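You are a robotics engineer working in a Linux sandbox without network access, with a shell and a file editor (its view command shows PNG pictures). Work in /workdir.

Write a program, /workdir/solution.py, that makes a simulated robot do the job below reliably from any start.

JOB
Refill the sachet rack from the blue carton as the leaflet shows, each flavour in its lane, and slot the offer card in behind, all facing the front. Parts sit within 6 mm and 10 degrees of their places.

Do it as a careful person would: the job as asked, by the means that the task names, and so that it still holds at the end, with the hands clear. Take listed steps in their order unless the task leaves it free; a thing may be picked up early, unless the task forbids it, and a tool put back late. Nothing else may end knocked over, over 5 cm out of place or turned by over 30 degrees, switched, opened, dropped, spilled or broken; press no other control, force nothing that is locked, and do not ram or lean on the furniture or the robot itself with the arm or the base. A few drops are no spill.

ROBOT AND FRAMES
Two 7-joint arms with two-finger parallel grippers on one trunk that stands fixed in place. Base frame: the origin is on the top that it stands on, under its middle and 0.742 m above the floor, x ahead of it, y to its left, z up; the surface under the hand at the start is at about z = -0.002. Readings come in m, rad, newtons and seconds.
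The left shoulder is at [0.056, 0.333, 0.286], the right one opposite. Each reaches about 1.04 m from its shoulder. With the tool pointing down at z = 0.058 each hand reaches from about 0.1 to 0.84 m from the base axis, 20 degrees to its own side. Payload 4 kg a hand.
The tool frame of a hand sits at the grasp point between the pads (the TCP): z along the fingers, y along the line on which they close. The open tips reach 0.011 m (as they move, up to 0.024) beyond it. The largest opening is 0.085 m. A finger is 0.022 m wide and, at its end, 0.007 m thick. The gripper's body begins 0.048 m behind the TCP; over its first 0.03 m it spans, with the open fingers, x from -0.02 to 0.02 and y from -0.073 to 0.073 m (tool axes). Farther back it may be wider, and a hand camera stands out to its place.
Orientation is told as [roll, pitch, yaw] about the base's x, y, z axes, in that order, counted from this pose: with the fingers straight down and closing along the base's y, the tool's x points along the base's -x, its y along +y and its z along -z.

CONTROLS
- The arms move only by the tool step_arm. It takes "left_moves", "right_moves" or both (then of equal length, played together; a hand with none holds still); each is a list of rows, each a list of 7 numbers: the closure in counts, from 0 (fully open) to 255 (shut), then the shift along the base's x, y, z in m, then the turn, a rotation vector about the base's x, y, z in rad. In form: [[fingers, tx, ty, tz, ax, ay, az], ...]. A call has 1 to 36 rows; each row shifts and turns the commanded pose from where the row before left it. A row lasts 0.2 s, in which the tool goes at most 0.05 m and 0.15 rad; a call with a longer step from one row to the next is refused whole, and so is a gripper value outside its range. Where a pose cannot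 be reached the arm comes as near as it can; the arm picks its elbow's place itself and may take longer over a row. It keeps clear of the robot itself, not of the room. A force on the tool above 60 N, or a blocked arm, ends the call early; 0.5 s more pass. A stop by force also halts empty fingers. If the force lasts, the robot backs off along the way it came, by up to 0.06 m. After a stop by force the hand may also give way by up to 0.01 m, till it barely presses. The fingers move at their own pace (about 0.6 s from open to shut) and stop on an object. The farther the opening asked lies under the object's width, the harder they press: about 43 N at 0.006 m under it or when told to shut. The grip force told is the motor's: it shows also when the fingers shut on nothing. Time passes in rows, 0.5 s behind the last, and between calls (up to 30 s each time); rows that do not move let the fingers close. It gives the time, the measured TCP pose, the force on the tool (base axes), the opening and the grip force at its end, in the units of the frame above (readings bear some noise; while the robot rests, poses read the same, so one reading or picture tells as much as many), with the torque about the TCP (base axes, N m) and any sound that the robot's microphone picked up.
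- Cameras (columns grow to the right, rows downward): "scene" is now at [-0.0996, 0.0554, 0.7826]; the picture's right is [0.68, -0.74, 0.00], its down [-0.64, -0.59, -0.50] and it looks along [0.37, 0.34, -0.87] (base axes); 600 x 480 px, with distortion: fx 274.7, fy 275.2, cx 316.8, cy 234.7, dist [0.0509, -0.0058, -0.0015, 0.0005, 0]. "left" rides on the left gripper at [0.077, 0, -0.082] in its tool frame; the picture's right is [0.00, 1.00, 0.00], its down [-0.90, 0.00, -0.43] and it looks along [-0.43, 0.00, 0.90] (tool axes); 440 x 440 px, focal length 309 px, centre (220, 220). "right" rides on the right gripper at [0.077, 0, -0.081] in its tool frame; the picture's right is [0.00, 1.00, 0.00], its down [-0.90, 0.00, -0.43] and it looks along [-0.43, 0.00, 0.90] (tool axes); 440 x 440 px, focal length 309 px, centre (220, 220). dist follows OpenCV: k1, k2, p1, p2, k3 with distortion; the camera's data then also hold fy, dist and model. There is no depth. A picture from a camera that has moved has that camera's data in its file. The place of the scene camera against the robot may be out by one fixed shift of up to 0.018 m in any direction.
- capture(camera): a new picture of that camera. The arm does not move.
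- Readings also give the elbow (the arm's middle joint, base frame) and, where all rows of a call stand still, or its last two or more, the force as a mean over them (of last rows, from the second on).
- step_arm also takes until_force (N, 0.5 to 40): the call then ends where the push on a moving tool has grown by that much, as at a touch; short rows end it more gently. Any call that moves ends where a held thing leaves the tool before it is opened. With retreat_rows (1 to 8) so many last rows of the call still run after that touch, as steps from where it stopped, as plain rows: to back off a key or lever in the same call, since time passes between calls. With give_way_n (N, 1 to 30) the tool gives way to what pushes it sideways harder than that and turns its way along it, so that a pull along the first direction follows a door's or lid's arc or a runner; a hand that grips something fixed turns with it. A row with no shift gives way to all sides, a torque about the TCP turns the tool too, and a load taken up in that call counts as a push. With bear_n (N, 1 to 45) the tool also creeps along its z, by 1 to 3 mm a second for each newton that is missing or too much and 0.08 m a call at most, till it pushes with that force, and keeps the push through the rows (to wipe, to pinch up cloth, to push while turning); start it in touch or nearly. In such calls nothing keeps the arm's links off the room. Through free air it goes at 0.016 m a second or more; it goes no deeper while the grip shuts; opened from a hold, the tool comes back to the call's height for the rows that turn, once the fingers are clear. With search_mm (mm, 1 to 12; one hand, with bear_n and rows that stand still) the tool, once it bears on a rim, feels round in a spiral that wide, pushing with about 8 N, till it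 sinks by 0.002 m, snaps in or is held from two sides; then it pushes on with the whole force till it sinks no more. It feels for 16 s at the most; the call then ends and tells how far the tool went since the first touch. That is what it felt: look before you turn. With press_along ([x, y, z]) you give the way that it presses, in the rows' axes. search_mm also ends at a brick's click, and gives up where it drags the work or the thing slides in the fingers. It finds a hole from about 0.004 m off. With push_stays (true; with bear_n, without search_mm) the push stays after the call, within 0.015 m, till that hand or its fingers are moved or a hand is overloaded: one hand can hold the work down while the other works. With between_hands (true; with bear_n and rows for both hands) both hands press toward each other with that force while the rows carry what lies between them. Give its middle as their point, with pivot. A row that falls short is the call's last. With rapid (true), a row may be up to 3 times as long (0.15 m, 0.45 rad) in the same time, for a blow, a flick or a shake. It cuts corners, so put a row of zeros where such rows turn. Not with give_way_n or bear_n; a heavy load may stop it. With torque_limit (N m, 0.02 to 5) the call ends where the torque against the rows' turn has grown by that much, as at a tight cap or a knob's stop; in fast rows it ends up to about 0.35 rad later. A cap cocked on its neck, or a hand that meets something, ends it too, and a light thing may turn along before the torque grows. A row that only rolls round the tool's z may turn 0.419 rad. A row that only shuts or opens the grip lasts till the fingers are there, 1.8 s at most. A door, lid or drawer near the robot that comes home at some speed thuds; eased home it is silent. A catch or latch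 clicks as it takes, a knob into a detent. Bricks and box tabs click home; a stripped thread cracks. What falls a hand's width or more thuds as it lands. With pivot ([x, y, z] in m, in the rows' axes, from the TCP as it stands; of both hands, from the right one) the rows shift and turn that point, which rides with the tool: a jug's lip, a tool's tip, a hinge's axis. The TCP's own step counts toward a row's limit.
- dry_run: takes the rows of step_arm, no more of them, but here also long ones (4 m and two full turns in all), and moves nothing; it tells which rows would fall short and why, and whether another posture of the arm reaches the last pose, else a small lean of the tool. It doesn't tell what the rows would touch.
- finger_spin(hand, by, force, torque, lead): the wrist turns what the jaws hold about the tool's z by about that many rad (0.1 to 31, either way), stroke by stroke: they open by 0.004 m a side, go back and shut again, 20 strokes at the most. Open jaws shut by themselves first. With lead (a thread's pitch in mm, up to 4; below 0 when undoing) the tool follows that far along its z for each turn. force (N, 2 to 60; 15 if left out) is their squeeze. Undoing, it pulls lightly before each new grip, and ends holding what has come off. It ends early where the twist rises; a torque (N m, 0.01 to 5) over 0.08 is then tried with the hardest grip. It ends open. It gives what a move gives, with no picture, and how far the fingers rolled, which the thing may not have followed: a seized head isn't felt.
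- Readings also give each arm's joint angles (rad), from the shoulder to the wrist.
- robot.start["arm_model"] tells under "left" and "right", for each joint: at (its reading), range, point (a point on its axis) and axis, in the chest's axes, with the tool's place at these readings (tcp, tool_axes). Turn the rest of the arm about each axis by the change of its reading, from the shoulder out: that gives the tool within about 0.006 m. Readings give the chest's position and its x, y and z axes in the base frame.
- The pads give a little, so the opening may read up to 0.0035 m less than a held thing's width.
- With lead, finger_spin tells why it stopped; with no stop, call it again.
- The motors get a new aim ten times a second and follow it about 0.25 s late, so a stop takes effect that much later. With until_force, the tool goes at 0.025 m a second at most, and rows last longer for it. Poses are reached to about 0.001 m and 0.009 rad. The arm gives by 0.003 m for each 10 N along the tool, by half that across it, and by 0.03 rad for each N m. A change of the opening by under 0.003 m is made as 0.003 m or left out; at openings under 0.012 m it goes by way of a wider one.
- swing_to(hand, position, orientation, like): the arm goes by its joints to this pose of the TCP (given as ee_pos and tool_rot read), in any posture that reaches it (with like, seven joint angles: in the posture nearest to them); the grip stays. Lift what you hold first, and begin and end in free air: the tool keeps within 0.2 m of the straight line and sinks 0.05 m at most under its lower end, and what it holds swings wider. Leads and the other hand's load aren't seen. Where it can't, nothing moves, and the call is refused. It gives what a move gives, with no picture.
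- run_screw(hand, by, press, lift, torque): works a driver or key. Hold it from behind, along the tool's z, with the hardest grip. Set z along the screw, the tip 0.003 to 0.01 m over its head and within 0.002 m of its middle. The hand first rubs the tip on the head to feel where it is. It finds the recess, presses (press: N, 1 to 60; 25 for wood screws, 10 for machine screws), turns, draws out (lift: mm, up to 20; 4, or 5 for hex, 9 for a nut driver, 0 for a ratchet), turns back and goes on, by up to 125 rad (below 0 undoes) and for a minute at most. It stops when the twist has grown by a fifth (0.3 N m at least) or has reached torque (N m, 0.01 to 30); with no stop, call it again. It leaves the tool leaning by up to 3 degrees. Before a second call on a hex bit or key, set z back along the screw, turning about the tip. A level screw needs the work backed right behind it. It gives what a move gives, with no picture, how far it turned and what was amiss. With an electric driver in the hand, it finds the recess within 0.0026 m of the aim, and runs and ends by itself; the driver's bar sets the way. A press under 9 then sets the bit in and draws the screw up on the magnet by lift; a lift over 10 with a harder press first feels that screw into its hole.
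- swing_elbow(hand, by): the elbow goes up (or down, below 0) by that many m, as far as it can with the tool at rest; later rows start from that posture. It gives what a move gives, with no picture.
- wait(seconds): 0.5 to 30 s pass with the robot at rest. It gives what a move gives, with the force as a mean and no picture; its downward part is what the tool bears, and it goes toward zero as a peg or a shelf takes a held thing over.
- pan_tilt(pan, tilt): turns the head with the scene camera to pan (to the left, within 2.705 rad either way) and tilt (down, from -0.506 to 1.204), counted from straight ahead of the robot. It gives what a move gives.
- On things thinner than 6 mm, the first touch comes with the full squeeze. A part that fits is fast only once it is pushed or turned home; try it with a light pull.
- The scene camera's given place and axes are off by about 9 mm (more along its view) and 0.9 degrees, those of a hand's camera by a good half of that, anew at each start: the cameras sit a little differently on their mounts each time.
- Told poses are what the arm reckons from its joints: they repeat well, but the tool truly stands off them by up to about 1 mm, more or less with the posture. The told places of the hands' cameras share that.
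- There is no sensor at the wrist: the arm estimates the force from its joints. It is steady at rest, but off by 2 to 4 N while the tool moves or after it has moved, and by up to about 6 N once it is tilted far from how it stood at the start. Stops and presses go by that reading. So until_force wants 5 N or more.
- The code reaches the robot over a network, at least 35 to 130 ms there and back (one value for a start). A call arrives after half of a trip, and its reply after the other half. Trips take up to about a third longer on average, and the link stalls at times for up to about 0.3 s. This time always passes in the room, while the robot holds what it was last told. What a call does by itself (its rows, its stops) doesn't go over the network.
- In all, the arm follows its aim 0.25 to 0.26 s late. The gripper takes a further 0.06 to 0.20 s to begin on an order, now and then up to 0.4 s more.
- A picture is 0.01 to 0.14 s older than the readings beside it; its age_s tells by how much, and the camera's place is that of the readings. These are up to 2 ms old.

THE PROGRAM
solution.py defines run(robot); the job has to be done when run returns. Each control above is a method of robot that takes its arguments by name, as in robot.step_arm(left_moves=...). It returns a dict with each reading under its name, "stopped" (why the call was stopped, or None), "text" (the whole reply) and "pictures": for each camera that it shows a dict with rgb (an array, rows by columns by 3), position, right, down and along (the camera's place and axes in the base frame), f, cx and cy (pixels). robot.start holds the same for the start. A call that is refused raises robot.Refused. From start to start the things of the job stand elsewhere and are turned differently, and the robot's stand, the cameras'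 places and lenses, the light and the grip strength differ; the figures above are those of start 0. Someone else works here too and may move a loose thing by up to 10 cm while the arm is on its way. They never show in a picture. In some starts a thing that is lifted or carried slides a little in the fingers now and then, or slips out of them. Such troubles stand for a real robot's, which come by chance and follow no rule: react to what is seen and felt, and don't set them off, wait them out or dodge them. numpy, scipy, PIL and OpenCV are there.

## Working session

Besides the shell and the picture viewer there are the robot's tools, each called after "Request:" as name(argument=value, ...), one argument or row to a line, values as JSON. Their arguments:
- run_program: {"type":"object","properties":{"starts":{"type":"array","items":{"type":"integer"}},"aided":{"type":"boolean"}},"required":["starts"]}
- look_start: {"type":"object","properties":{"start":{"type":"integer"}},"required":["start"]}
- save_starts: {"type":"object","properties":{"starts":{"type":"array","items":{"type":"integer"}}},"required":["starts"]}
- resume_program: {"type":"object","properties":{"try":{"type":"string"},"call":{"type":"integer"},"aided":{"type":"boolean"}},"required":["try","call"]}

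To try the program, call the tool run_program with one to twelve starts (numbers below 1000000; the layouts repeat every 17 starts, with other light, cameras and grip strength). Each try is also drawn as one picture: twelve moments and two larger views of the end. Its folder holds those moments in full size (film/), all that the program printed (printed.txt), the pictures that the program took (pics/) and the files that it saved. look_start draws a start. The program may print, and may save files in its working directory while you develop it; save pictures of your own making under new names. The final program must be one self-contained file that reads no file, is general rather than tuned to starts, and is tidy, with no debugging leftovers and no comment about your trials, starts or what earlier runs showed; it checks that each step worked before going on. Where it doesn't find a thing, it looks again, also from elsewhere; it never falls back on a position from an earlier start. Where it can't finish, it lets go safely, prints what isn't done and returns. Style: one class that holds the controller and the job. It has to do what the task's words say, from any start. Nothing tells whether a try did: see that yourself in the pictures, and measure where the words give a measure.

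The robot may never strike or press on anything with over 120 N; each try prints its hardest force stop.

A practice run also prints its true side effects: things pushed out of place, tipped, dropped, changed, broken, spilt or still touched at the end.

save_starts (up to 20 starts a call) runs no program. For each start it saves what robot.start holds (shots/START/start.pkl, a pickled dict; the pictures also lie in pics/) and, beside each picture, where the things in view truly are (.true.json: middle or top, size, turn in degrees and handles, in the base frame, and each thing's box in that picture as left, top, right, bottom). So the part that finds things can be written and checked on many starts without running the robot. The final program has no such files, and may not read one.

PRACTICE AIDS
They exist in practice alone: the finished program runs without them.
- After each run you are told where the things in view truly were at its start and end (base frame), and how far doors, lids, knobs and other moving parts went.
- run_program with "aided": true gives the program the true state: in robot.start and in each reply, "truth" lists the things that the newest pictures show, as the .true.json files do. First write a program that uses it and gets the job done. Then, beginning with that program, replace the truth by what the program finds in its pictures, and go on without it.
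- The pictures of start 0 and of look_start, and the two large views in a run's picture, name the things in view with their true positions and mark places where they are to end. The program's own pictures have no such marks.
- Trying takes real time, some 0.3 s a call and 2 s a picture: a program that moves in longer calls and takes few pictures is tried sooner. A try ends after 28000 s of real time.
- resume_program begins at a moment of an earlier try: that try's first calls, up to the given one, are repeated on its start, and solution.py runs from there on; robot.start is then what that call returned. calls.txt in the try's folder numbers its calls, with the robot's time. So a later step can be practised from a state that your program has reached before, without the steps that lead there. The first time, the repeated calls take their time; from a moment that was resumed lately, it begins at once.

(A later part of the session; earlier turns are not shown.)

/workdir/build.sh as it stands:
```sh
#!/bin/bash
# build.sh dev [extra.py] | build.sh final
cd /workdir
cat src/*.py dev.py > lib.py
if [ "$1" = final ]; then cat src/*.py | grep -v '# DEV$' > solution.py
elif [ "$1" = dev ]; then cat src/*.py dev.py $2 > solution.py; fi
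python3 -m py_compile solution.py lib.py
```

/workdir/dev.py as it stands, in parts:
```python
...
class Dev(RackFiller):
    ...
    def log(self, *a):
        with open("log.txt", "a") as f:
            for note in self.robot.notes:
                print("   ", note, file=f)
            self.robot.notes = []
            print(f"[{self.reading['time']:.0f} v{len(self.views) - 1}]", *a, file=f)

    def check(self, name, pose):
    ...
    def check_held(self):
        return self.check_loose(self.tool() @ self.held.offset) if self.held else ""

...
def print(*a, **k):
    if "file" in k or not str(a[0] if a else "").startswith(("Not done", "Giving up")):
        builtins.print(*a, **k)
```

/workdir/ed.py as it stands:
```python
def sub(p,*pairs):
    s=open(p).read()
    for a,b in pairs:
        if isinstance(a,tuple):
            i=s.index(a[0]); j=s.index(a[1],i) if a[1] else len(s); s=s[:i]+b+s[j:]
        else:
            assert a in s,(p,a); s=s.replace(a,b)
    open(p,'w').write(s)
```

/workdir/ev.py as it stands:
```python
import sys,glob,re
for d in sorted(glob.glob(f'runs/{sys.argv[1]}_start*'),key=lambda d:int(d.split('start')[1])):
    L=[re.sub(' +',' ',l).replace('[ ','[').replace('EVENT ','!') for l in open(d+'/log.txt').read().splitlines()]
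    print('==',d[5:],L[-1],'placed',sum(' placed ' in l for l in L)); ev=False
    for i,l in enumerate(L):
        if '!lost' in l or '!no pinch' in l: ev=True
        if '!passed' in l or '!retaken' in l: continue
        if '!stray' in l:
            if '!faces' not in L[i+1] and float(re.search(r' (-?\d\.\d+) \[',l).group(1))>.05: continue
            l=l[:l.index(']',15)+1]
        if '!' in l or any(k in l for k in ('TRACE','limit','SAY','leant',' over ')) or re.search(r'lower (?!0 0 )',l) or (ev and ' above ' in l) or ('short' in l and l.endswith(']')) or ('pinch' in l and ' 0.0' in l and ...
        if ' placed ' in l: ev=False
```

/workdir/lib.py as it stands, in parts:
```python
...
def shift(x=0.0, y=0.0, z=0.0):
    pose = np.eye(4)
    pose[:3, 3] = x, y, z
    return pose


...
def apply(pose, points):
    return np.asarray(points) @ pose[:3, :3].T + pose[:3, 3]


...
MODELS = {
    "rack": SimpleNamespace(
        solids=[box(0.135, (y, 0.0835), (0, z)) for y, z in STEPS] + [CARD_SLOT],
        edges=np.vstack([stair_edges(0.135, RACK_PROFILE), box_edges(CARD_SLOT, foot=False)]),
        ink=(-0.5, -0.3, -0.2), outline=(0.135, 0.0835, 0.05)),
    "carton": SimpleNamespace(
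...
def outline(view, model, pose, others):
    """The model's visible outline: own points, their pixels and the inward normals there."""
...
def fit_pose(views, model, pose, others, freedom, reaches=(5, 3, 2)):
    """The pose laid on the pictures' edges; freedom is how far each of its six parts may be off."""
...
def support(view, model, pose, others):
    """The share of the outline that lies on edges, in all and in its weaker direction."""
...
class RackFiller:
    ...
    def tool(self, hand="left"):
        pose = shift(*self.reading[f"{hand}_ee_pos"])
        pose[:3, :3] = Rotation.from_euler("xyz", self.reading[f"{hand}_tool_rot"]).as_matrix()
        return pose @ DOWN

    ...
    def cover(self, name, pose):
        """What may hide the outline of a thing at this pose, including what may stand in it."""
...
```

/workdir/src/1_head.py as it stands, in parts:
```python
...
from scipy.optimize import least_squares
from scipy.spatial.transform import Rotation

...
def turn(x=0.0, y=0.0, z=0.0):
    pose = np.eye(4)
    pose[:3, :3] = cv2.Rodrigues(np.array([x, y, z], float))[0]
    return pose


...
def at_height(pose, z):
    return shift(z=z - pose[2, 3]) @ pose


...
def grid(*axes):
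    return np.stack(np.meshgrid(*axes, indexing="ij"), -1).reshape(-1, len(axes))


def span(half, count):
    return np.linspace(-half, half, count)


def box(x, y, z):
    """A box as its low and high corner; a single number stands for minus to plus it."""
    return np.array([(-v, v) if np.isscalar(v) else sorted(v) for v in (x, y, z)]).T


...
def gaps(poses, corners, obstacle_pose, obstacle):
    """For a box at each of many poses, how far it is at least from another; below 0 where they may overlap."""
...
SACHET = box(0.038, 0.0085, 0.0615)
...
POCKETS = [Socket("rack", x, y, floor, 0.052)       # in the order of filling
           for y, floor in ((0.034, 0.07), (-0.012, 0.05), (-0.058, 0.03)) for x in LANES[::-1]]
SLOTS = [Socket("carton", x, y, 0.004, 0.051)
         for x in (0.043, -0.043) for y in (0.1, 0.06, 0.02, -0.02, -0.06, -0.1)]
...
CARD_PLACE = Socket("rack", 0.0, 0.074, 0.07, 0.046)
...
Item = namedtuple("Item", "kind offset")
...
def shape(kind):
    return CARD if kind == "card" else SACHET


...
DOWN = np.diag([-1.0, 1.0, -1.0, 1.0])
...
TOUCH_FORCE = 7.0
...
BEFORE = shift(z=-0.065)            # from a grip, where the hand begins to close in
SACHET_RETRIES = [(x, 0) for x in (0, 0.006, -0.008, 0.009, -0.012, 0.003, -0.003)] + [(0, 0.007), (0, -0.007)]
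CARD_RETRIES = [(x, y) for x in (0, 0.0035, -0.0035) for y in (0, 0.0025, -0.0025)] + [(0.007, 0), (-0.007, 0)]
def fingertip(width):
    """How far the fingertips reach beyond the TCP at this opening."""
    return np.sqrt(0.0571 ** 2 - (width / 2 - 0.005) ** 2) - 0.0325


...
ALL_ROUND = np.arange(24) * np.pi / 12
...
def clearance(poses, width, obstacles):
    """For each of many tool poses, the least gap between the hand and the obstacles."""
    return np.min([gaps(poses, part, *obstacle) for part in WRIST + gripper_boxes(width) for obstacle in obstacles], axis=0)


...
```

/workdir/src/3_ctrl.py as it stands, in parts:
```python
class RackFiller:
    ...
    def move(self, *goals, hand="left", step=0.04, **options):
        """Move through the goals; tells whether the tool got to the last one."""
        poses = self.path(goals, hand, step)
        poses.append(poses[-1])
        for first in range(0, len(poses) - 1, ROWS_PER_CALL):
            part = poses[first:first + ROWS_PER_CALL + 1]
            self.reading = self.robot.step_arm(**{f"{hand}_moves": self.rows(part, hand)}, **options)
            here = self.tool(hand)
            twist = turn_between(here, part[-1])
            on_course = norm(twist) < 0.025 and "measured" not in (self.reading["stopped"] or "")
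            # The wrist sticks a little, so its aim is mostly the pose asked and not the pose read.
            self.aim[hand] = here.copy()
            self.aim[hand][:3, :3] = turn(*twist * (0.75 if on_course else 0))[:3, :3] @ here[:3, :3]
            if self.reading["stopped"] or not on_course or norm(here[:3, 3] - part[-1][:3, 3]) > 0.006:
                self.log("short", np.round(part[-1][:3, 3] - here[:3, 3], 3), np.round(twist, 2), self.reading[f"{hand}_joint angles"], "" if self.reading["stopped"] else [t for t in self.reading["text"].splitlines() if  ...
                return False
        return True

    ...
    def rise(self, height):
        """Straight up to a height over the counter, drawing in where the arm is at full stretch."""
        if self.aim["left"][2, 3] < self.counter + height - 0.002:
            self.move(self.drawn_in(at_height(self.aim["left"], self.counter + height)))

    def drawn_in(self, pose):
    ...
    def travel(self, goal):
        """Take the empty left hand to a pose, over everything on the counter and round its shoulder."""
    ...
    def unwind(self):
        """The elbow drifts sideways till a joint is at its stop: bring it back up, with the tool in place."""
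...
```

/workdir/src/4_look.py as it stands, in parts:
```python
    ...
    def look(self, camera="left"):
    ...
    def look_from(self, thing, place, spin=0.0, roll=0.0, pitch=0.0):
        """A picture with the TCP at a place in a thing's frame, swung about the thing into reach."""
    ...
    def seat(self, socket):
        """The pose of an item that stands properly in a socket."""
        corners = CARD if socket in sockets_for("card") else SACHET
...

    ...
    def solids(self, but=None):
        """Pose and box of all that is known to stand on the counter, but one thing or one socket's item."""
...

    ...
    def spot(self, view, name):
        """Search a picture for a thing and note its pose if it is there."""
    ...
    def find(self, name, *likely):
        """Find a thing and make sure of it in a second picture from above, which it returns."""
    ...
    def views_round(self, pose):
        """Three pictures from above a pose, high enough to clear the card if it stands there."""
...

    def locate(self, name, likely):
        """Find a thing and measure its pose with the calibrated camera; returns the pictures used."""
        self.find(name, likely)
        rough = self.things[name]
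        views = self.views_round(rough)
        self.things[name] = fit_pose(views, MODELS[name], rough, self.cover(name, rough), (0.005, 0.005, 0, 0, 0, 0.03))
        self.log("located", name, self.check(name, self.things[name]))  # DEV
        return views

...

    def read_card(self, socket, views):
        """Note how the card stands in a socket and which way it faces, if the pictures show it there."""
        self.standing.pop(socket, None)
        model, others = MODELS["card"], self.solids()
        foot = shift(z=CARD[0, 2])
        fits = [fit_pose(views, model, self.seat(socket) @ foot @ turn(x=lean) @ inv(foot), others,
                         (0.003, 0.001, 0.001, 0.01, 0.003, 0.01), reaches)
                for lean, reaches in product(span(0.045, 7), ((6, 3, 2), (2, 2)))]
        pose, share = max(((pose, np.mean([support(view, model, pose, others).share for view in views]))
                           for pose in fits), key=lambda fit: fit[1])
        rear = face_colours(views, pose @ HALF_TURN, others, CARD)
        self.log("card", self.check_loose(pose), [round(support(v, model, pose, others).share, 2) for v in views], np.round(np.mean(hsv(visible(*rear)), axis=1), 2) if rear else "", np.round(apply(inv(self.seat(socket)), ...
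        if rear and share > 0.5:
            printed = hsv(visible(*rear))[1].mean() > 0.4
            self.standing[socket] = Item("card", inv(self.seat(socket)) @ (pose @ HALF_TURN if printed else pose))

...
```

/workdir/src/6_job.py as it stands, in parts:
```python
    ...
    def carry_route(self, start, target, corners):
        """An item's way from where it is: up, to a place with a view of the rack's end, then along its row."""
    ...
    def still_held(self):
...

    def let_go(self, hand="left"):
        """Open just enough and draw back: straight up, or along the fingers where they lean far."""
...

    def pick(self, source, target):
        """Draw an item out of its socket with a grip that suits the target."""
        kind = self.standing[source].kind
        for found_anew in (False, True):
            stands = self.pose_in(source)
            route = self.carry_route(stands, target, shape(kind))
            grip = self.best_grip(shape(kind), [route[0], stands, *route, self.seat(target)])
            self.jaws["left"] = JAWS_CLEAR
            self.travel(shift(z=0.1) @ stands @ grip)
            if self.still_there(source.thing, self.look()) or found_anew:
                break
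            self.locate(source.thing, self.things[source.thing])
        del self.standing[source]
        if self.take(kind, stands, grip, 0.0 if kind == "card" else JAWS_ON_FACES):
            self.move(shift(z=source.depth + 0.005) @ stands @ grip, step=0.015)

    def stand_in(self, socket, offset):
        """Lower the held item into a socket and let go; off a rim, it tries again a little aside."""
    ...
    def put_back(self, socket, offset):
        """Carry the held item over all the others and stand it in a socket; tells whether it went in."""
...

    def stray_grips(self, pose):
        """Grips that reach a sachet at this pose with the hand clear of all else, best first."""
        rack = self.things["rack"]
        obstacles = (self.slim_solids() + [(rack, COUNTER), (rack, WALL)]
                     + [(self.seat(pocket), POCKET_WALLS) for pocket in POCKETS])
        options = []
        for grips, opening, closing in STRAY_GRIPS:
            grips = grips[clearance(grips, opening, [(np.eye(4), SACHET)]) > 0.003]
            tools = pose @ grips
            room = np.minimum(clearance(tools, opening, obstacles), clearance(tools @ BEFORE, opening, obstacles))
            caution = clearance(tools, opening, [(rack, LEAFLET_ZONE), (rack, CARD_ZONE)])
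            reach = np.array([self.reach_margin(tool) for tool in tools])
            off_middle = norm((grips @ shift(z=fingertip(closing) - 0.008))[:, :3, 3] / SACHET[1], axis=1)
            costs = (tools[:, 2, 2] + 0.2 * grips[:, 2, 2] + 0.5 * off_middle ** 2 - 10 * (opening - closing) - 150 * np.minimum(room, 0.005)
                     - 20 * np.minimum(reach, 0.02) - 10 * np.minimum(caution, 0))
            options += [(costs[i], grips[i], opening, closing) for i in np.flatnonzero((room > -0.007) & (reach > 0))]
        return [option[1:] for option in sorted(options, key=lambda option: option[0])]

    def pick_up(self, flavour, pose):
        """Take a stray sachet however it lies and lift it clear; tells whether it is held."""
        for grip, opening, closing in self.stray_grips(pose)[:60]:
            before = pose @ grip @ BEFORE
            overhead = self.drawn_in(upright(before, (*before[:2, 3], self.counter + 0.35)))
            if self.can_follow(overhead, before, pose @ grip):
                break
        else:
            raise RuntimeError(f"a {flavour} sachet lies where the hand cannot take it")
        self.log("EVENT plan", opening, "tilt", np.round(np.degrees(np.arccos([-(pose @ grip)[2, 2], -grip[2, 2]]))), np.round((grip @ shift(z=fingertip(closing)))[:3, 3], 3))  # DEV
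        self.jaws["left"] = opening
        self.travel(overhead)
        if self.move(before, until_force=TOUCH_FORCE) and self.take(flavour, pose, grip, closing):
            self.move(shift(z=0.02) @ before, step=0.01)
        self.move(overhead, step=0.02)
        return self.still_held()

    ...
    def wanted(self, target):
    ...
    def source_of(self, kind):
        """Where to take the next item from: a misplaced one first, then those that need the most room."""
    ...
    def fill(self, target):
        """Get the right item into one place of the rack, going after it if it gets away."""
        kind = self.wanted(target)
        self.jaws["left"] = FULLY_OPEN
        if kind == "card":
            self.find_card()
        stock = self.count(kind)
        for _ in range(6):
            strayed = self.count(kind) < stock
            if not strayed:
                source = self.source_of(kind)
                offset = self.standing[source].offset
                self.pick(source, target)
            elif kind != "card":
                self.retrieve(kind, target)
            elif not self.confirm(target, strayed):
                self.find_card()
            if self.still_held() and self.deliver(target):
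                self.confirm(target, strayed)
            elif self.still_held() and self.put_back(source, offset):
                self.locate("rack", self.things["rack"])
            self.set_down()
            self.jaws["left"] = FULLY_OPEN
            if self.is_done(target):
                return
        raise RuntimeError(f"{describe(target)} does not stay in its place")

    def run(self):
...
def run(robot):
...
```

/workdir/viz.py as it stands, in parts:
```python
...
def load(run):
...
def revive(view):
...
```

```bash
cd /workdir && python3 - <<'E'
from viz import *
v=load('021_start12')[81]; d=revive(v); R=d.things['rack']; print(np.round(apply(inv(R),v.tool[:3,3]),3))
for y in (0,.03):
  for x in (.23,.18,.14,.1,.05,0,-.05):
    S=R@shift(x-.23,y)@inv(R); w=SimpleNamespace(**{**vars(v),'camera':S@v.camera,'hand':[(S@p,c) for p,c in v.hand]})
    p,px,ac=outline(w,MODELS['rack'],R,d.cover('rack',R)); k=abs(ac[:,0])>.7
    print(x,y,[(s.sum(),px[s].mean(0).round()) for s in (k,~k) if s.any()])
E
sed -n '/def carry_route/,/def close_on/p;/def stand_in/,/def set_down/p' src/6_job.py | grep -v DEV | wc -l
```

```text
[0.23  0.12  0.338]
0.23 0 [(11, array([168.,  35.])), (32, array([116.,  59.]))]
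0.18 0 [(29, array([196.,  74.])), (11, array([161., 110.]))]
0.14 0 [(36, array([192.,  93.])), (9, array([169., 147.]))]
0.1 0 [(42, array([197., 111.])), (8, array([174., 180.]))]
0.05 0 [(53, array([192., 126.])), (8, array([176., 218.]))]
0 0 [(67, array([197., 132.])), (17, array([166., 110.]))]
-0.05 0 [(46, array([193., 165.])), (38, array([139.,  68.]))]
0.23 0.03 [(11, array([142.,  35.])), (32, array([91., 59.]))]
0.18 0.03 [(18, array([171.,  54.])), (23, array([149., 108.]))]
0.14 0.03 [(36, array([168.,  93.])), (9, array([143., 147.]))]
0.1 0.03 [(42, array([173., 111.])), (9, array([146., 180.]))]
0.05 0.03 [(53, array([169., 126.])), (8, array([153., 218.]))]
0 0.03 [(56, array([176., 155.])), (30, array([146.,  76.]))]
-0.05 0.03 [(55, array([173., 181.])), (44, array([117.,  97.]))]
50
```

```bash
cd /workdir && python3 - <<'E'
from ed import sub
sub('src/1_head.py',("from scipy.spatial.transform","from scipy.spatial import Delaunay\nfrom scipy.spatial.transform"))
sub('src/4_look.py',
(("    def locate(","    def read_card"),'''    def refine(self, name, views):
        rough = self.things[name]
        self.things[name] = fit_pose(views, MODELS[name], rough, self.cover(name, rough), (0.005, 0.005, 0, 0, 0, 0.03))
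        self.log("located", name, self.check(name, self.things[name]))  # DEV

    def locate(self, name, likely):
        """Find a thing and measure its pose with the calibrated camera; returns the pictures used."""
        self.find(name, likely)
        views = self.views_round(self.things[name])
        self.refine(name, views)
        return views

    def still_there(self, name, view):
        """Whether a picture shows a thing's outline where it was."""
        model, others = MODELS[name], self.cover(name, self.things[name])
        pose = fit_pose([view], model, self.things[name], others, (0.003, 0.003, 0, 0, 0, 0.001), (5, 3, 2))
        found = support(view, model, pose, others)
        self.log("track" if found.weaker_share > 0.35 else "EVENT track", name, round(found.share, 2), round(found.weaker_share, 2), np.round(apply(inv(self.things[name]), pose[:3, 3]) * 1e3, 1), self.check(name, pose))  # DEV
        return found.weaker_share > 0.35 and norm((pose - self.things[name])[:3, 3]) < 0.007

    def follow_rack(self):
        """Find the rack anew, from high up since there is an item in the hand."""
        self.rise(0.44)
        for has_moved in (False, True, True):
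            views = [self.look_from(self.things["rack"], (x, 0.12, 0.44)) for x in (-0.02, 0.14)]
            if has_moved:
                self.refine("rack", views)
            if self.still_there("rack", views[0]):
                return
            if not any(self.spot(view, "rack") for view in views):
                self.spot(self.look("scene"), "rack")
        raise RuntimeError("the rack is nowhere to be seen")

'''))
sub('src/6_job.py',
(("    def carry_route","    def close_on"),'''    def carry_route(self, start, target):
        """An item's way from where it is: up, to a place with a view of the rack, then to above its own."""
        rack = self.things["rack"]
        from_carton = target != CARD_PLACE and apply(inv(rack), start[:3, 3])[0] < -0.16
        in_the_way = [other for other in self.standing if other in SLOTS or not from_carton or other.y == target.y
                      and other.x < target.x]
        top = max([self.counter + 0.127] + [self.seat(other)[2, 3] + SACHET[1, 2] for other in in_the_way])
        outlook = shift(-0.02, 0.12) if target == CARD_PLACE else shift(-0.178, target.y)
        level = top + 0.028 + shape(self.wanted(target))[1, 2]
        return [at_height(pose, level) for pose in (start, rack @ outlook, self.seat(target))]

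'''),
("self.carry_route(stands, target, shape(kind))","self.carry_route(stands, target)"),
(("    def stand_in","    def set_down"),'''    def stand_in(self, target):
        """Lower the held item into its place and let go; off a rim, it tries again a little aside."""
        kind, in_tool = self.held
        foot, seated = [0, 0, shape(kind)[0, 2]], self.seat(target)[2, 3]
        for x, y in CARD_RETRIES if kind == "card" else SACHET_RETRIES:
            goal = self.seat(target) @ shift(x, y)
            self.move(at_height(goal, seated + target.depth + 0.025) @ inv(in_tool), step=0.02)
            if not self.still_held():
                break
            self.log("above", self.check_held())  # DEV
            way = apply(goal, foot) - apply(self.tool() @ in_tool, foot) - [0, 0, 0.002]
            self.move(shift(*way) @ self.aim["left"], step=0.005, until_force=TOUCH_FORCE)
            short = (self.tool() @ in_tool)[2, 3] - seated
            self.log("lower", x, y, round(short, 4), self.check_held())  # DEV
            if self.still_held() and short < target.depth - 0.015:
                self.let_go()
                self.standing[target] = Item(kind, np.eye(4))
                return True
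        return False

    def deliver(self, target):
        """Carry the held item to the rack, see that this has stayed, and stand it in; tells whether it went in."""
        grip = inv(self.held.offset)
        lifted, outlook, _ = self.carry_route(self.aim["left"] @ self.held.offset, target)
        self.move(lifted @ grip, outlook @ grip, step=0.03)
        self.unwind()
        if self.still_held() and not self.still_there("rack", self.look()):
            self.follow_rack()
        if self.still_held():
            self.move(self.drawn_in(at_height(self.seat(target) @ grip, self.aim["left"][2, 3])), step=0.03)
        return self.still_held() and self.stand_in(target)

'''),
("    def stray_grips(self, pose):","    def stray_grips(self, pose, least_room):"),
("(room > -0.007)","(room > least_room)"),
(("    def pick_up","            before = pose @ grip @ BEFORE"),'''    def drag_clear(self, pose):
        """Slide a sachet that lies flat against something into the open, and not off the counter."""
        footing = [apply(place, grid(*corners.T)) for place, corners in self.solids()]
        footing += [self.shoulder["left"] + grid(*box(0.04, 0.04, 0).T), apply(self.things["rack"], grid(span(0.4, 2), [0.3], [0]))]
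        on_counter = Delaunay(np.vstack(footing)[:, :2])
        ways = grid(span(0.04, 9), span(0.04, 9), [0])
        ways = ways[on_counter.find_simplex((pose[:3, 3] + ways)[:, :2]) >= 0]
        if not len(ways):
            raise RuntimeError("a sachet lies too near the counter's edge")
        room = np.min([gaps(np.array([shift(*way) @ pose for way in ways]), SACHET, *solid) for solid in self.solids()], axis=0)
        way = ways[np.argmax(np.minimum(room, 0.03) - 0.1 * norm(ways, axis=1))]
        presses = np.array([shift(*pose[:3, 3]) @ turn(z=spin) @ DOWN @ shift(z=-fingertip(0)) for spin in ALL_ROUND])
        press = presses[clearance(presses, 0, self.solids()).argmax()]
        self.log("EVENT drag", way, round(room.max(), 3), round(clearance(presses, 0, self.solids()).max(), 3))  # DEV
        self.jaws["left"] = 0.003
        self.travel(shift(z=0.2) @ press)
        self.move(press, until_force=TOUCH_FORCE)
        if norm((self.tool() - press)[:3, 3]) < 0.015:
            self.move(shift(*way) @ self.aim["left"], step=0.004, bear_n=6.0)
        self.rise(0.25)

    def pick_up(self, flavour, pose):
        """Take a stray sachet however it lies and lift it clear; tells whether it is held."""
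        lies_flat = pose[2, 3] < self.counter + 0.018
        grips = self.stray_grips(pose, 0.002 if lies_flat else -0.007)
        if lies_flat and not grips:
            self.drag_clear(pose)
            return False
        for grip, opening, closing in grips[:60]:
'''),
('''                source = self.source_of(kind)
                offset = self.standing[source].offset
                self.pick(source, target)
''','''                self.pick(self.source_of(kind), target)
'''),
('''            elif self.still_held() and self.put_back(source, offset):
                self.locate("rack", self.things["rack"])
''',''))
sub('src/3_ctrl.py',("norm(here[:3, 3] - part[-1][:3, 3]) > 0.006","norm((here - part[-1])[:3, 3]) > 0.006"))
E
cat > x_move.py <<'E'


def EXPERIMENT(dev):
    rng = np.random.default_rng(int(abs(np.sum(dev.robot.start["pictures"]["scene"]["rgb"], dtype=np.int64))) % 99991)
    def fake(name):
        a, s = rng.uniform(0, 7), rng.uniform(.02, .1)
        dev.things[name] = dev.things[name] @ shift(s * np.cos(a), s * np.sin(a)) @ turn(z=rng.normal() * .1)
        dev.log("EVENT faked", name, round(s * np.cos(a), 3), round(s * np.sin(a), 3))
    racks, picks = {POCKETS[rng.integers(9)], CARD_PLACE}, {POCKETS[rng.integers(9)], CARD_PLACE}
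    deliver, pick = dev.deliver, dev.pick
    def deliver_(t):
        if t in racks:
            racks.discard(t); fake("rack")
        return deliver(t)
    def pick_(s, t):
        if t in picks:
            picks.discard(t); fake(s.thing)
        return pick(s, t)
    dev.deliver, dev.pick = deliver_, pick_
    dev.run()
E
./build.sh dev x_drop.py
```

```text
(no output)
```

Request:
run_program(
  starts=[3,8],
  aided=true,
)

```text
start 3: the program ran to its end; ended at 649 s after 339 calls; force stops 0; side effects: none; picture: runs/022_start3/film.png
truly, at the start (base frame, m): sachet rack middle [0.437, 0.376, 0.055], turned -138.0 degrees; corn cracker sachet middle [0.642, 0.647, 0.06], turned -148.0 degrees; lime biscuit sachet middle [0.569, 0.601, 0.06], turned -148.0 degrees; sea salt cracker sachet middle [0.663, 0.613, 0.06], turned 32.0 degrees; lime biscuit sachet middle [0.684, 0.58, 0.06], turned -148.0 degrees; corn cracker sachet middle [0.612, 0.534, 0.06], turned 32.0 degrees; sea salt cracker sachet middle [0.633, 0.5, 0.06], turned -148.0 degrees; sea salt cracker sachet middle [0.727, 0.512, 0.06], turned -148.0 degrees; corn cracker sachet middle [0.655, 0.466, 0.06], turned -148.0 degrees; lime biscuit sachet middle [0.749, 0.478, 0.06], turned 32.0 degrees; offer card middle [0.188, 0.182, 0.1], turned -168.0 degrees; sachet rack leaflet middle [0.521, 0.016, 0.127], turned -128.0 degrees; plum cracker sachet middle [0.59, 0.567, 0.06], turned -148.0 degrees; card holder middle [0.187, 0.184, 0.009], turned -168.0 degrees; blue refill carton middle [0.659, 0.54, 0.025], turned -148.0 degrees; plum cracker sachet middle [0.706, 0.546, 0.06], turned -148.0 degrees
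truly, at the end (base frame, m): sachet rack middle [0.437, 0.376, 0.055], turned -138.0 degrees; corn cracker sachet middle [0.427, 0.386, 0.106], turned -138.0 degrees; lime biscuit sachet middle [0.463, 0.477, 0.086], turned -138.0 degrees; sea salt cracker sachet middle [0.393, 0.292, 0.126], turned -138.0 degrees; lime biscuit sachet middle [0.493, 0.444, 0.106], turned -138.0 degrees; corn cracker sachet middle [0.46, 0.353, 0.126], turned -138.0 degrees; sea salt cracker sachet middle [0.333, 0.36, 0.086], turned -138.0 degrees; sea salt cracker sachet middle [0.364, 0.327, 0.106], turned -138.0 degrees; corn cracker sachet middle [0.397, 0.421, 0.086], turned -138.0 degrees; lime biscuit sachet middle [0.524, 0.41, 0.126], turned -138.0 degrees; offer card middle [0.487, 0.32, 0.164], turned -138.0 degrees; plum cracker sachet middle [0.593, 0.569, 0.06], turned -148.0 degrees; sachet rack leaflet middle [0.521, 0.016, 0.127], turned -128.0 degrees; blue refill carton middle [0.659, 0.54, 0.025], turned -148.0 degrees; plum cracker sachet middle [0.706, 0.546, 0.06], turned -148.0 degrees

start 8: the program ran to its end; ended at 664 s after 338 calls; force stops 0; side effects: none; picture: runs/022_start8/film.png
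truly, at the start (base frame, m): sachet rack middle [0.326, 0.389, 0.056], turned -152.0 degrees; corn cracker sachet middle [0.398, 0.732, 0.06], turned -127.0 degrees; lime biscuit sachet middle [0.346, 0.664, 0.06], turned -127.0 degrees; sea salt cracker sachet middle [0.429, 0.708, 0.06], turned 53.0 degrees; lime biscuit sachet middle [0.461, 0.684, 0.06], turned -127.0 degrees; corn cracker sachet middle [0.409, 0.615, 0.06], turned 53.0 degrees; sea salt cracker sachet middle [0.441, 0.591, 0.06], turned -127.0 degrees; sea salt cracker sachet middle [0.525, 0.635, 0.06], turned -127.0 degrees; corn cracker sachet middle [0.473, 0.567, 0.06], turned -127.0 degrees; lime biscuit sachet middle [0.557, 0.611, 0.06], turned 53.0 degrees; offer card middle [0.14, 0.148, 0.101], turned -137.0 degrees; sachet rack leaflet middle [0.567, 0.141, 0.127], turned -147.0 degrees; plum cracker sachet middle [0.377, 0.639, 0.06], turned -127.0 degrees; card holder middle [0.138, 0.15, 0.01], turned -137.0 degrees; blue refill carton middle [0.451, 0.637, 0.026], turned -127.0 degrees; plum cracker sachet middle [0.493, 0.659, 0.06], turned -127.0 degrees
truly, at the end (base frame, m): sachet rack middle [0.326, 0.389, 0.056], turned -152.0 degrees; corn cracker sachet middle [0.32, 0.4, 0.106], turned -152.0 degrees; lime biscuit sachet middle [0.375, 0.48, 0.086], turned -152.0 degrees; sea salt cracker sachet middle [0.265, 0.319, 0.126], turned -152.0 degrees; lime biscuit sachet middle [0.397, 0.441, 0.106], turned -152.0 degrees; corn cracker sachet middle [0.342, 0.36, 0.126], turned -152.0 degrees; sea salt cracker sachet middle [0.221, 0.399, 0.086], turned -152.0 degrees; sea salt cracker sachet middle [0.243, 0.359, 0.106], turned -152.0 degrees; corn cracker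 sachet middle [0.299, 0.44, 0.086], turned -152.0 degrees; lime biscuit sachet middle [0.418, 0.401, 0.126], turned -152.0 degrees; offer card middle [0.36, 0.325, 0.165], turned -152.0 degrees; sachet rack leaflet middle [0.567, 0.141, 0.127], turned -147.0 degrees; plum cracker sachet middle [0.377, 0.64, 0.06], turned -127.0 degrees
```

```bash
cd /workdir && python3 ev.py 022; grep -h -B3 "above offe" runs/022*/log.txt | grep track; ./build.sh dev x_move.py
```

```text
== 022_start3 [649 v84] END cpu 60.3 placed 9
  [96 v17] !lost [-0.211 0.016 0.26 ]
  [124 v27] !stray corn 0.47 [-0.168 -0.05 0.077]
  [124 v27] !faces [-0.62 -0.25 0.2 0.75] corn true-est [0.1 0.6 0.5] yaw -0.9 tilt 89/91
  [124 v27] !plan 0.034 tilt [88. 15.] [-0.013 0. 0. ]
  [160 v27] !helping [0.014 0. -0.024] [75. 90.] 0.018
  [221 v28] above corn true-est [-0.2 -0.1 -2.3] yaw 0.0 tilt 8/0
  [224 v28] above corn true-est [0.3 -0.5 -1.1] yaw 0.0 tilt 9/0
  [228 v28] lower 0.006 0 0.0045 corn true-est [1.4 -0.2 -0.8] yaw 0.0 tilt 5/0
  [237 v30] !faces [-0.45 0.06 0.15 0.53] corn true-est [-1.9 0. 0.7] yaw -0.0 tilt 0/0
  [342 v41] !lost [-0.109 -0.012 0.262]
  [369 v51] !stray lime 0.24 [-0.165 -0.012 0.12 ]
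  [369 v51] !faces [-0.67 0.17 0.26 1.16] lime true-est [-0. 1. -1.1] yaw 0.3 tilt 21/22
  [369 v51] !plan 0.034 tilt [7. 15.] [0. 0. 0.]
  [398 v51] !helping [0.014 0. -0.024] [90. 75.] 0.015
  [456 v52] above lime true-est [0.2 -1.3 -1.8] yaw -0.1 tilt 2/0
  [469 v54] !faces [-0.69 -0.23 0.31 0.79] lime true-est [-0.2 -0.9 0.7] yaw -0.0 tilt 0/0
  [485 v55] !lost [-0.203 -0.009 0.261]
  [515 v65] !stray sea salt 0.11 [-0.227 0.034 0.066]
  [515 v65] !faces [-0.22 -0.02 0.11 0.53] sea true-est [-2.7 4.2 0.7] yaw 2.4 tilt 0/6
  [515 v65] !stands ('carton', 0.043, 0.02) 1.0
  [541 v67] above sea true-est [-0. -0.1 0.9] yaw 0.1 tilt 0/0
== 022_start8 [664 v83] END cpu 60.1 placed 9
  [64 v13] !lost [-0.227 -0.165 0.262]
  [92 v23] !stray sea salt 0.21 [-0.292 -0.199 0.1 ]
  [92 v23] !faces [-0.28 -0.14 0.08 0.68] sea true-est [0.6 -3.5 0.4] yaw -9.0 tilt 86/85
  [92 v23] !plan 0.034 tilt [13. 75.] [0.013 0. 0.024]
  [127 v23] !helping [0.014 0. -0.024] [135. 60.] 0.02
  [192 v24] above sea true-est [0.6 -0.7 -0.6] yaw -0.1 tilt 1/0
  [207 v26] !faces [-0.66 -0.19 0.14 0.85] sea true-est [-0.1 -1.6 1. ] yaw -0.4 tilt 0/0
  [229 v28] !lost [-0.089 0.035 0.261]
  [267 v38] !stray corn 0.21 [-0.18 0.032 0.064]
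  [267 v38] !faces [-0.37 -0.31 0.37 0.99] corn true-est [0.6 1.4 -1.4] yaw -1.6 tilt 0/1
  [267 v38] !plan 0.034 tilt [1. 0.] [0. 0. 0.]
  [300 v38] !helping [0.014 0. -0.024] [90. 90.] 0.013
  [357 v39] above corn true-est [-0.6 -0.2 -3.2] yaw -0.4 tilt 2/0
  [370 v41] !faces [-0.43 -0.29 0.26 0.56] corn true-est [-0.7 0.2 1. ] yaw -0.4 tilt 0/0
  [474 v51] !lost [-0.259 -0.195 0.262]
  [502 v61] !stray lime 0.16 [-0.259 -0.197 0.067]
  [502 v61] !faces [-0.09 -0.02 0.03 0.27] lime true-est [0.1 1.1 -0.1] yaw 0.9 tilt 0/1
  [502 v61] !stands ('carton', -0.043, -0.02) 1.0
  [527 v63] above lime true-est [0.7 -0.6 1.3] yaw -0.2 tilt 1/0
[632 v81] track rack 0.69 0.66 [-0.3 -6.5  0. ] err [-0.2 -6.6 -0.2] yaw -0.01
[648 v80] track rack 0.73 0.67 [-0.8 -5.4  0. ] err [-0.8 -5.2 -1.5] yaw 0.36
```

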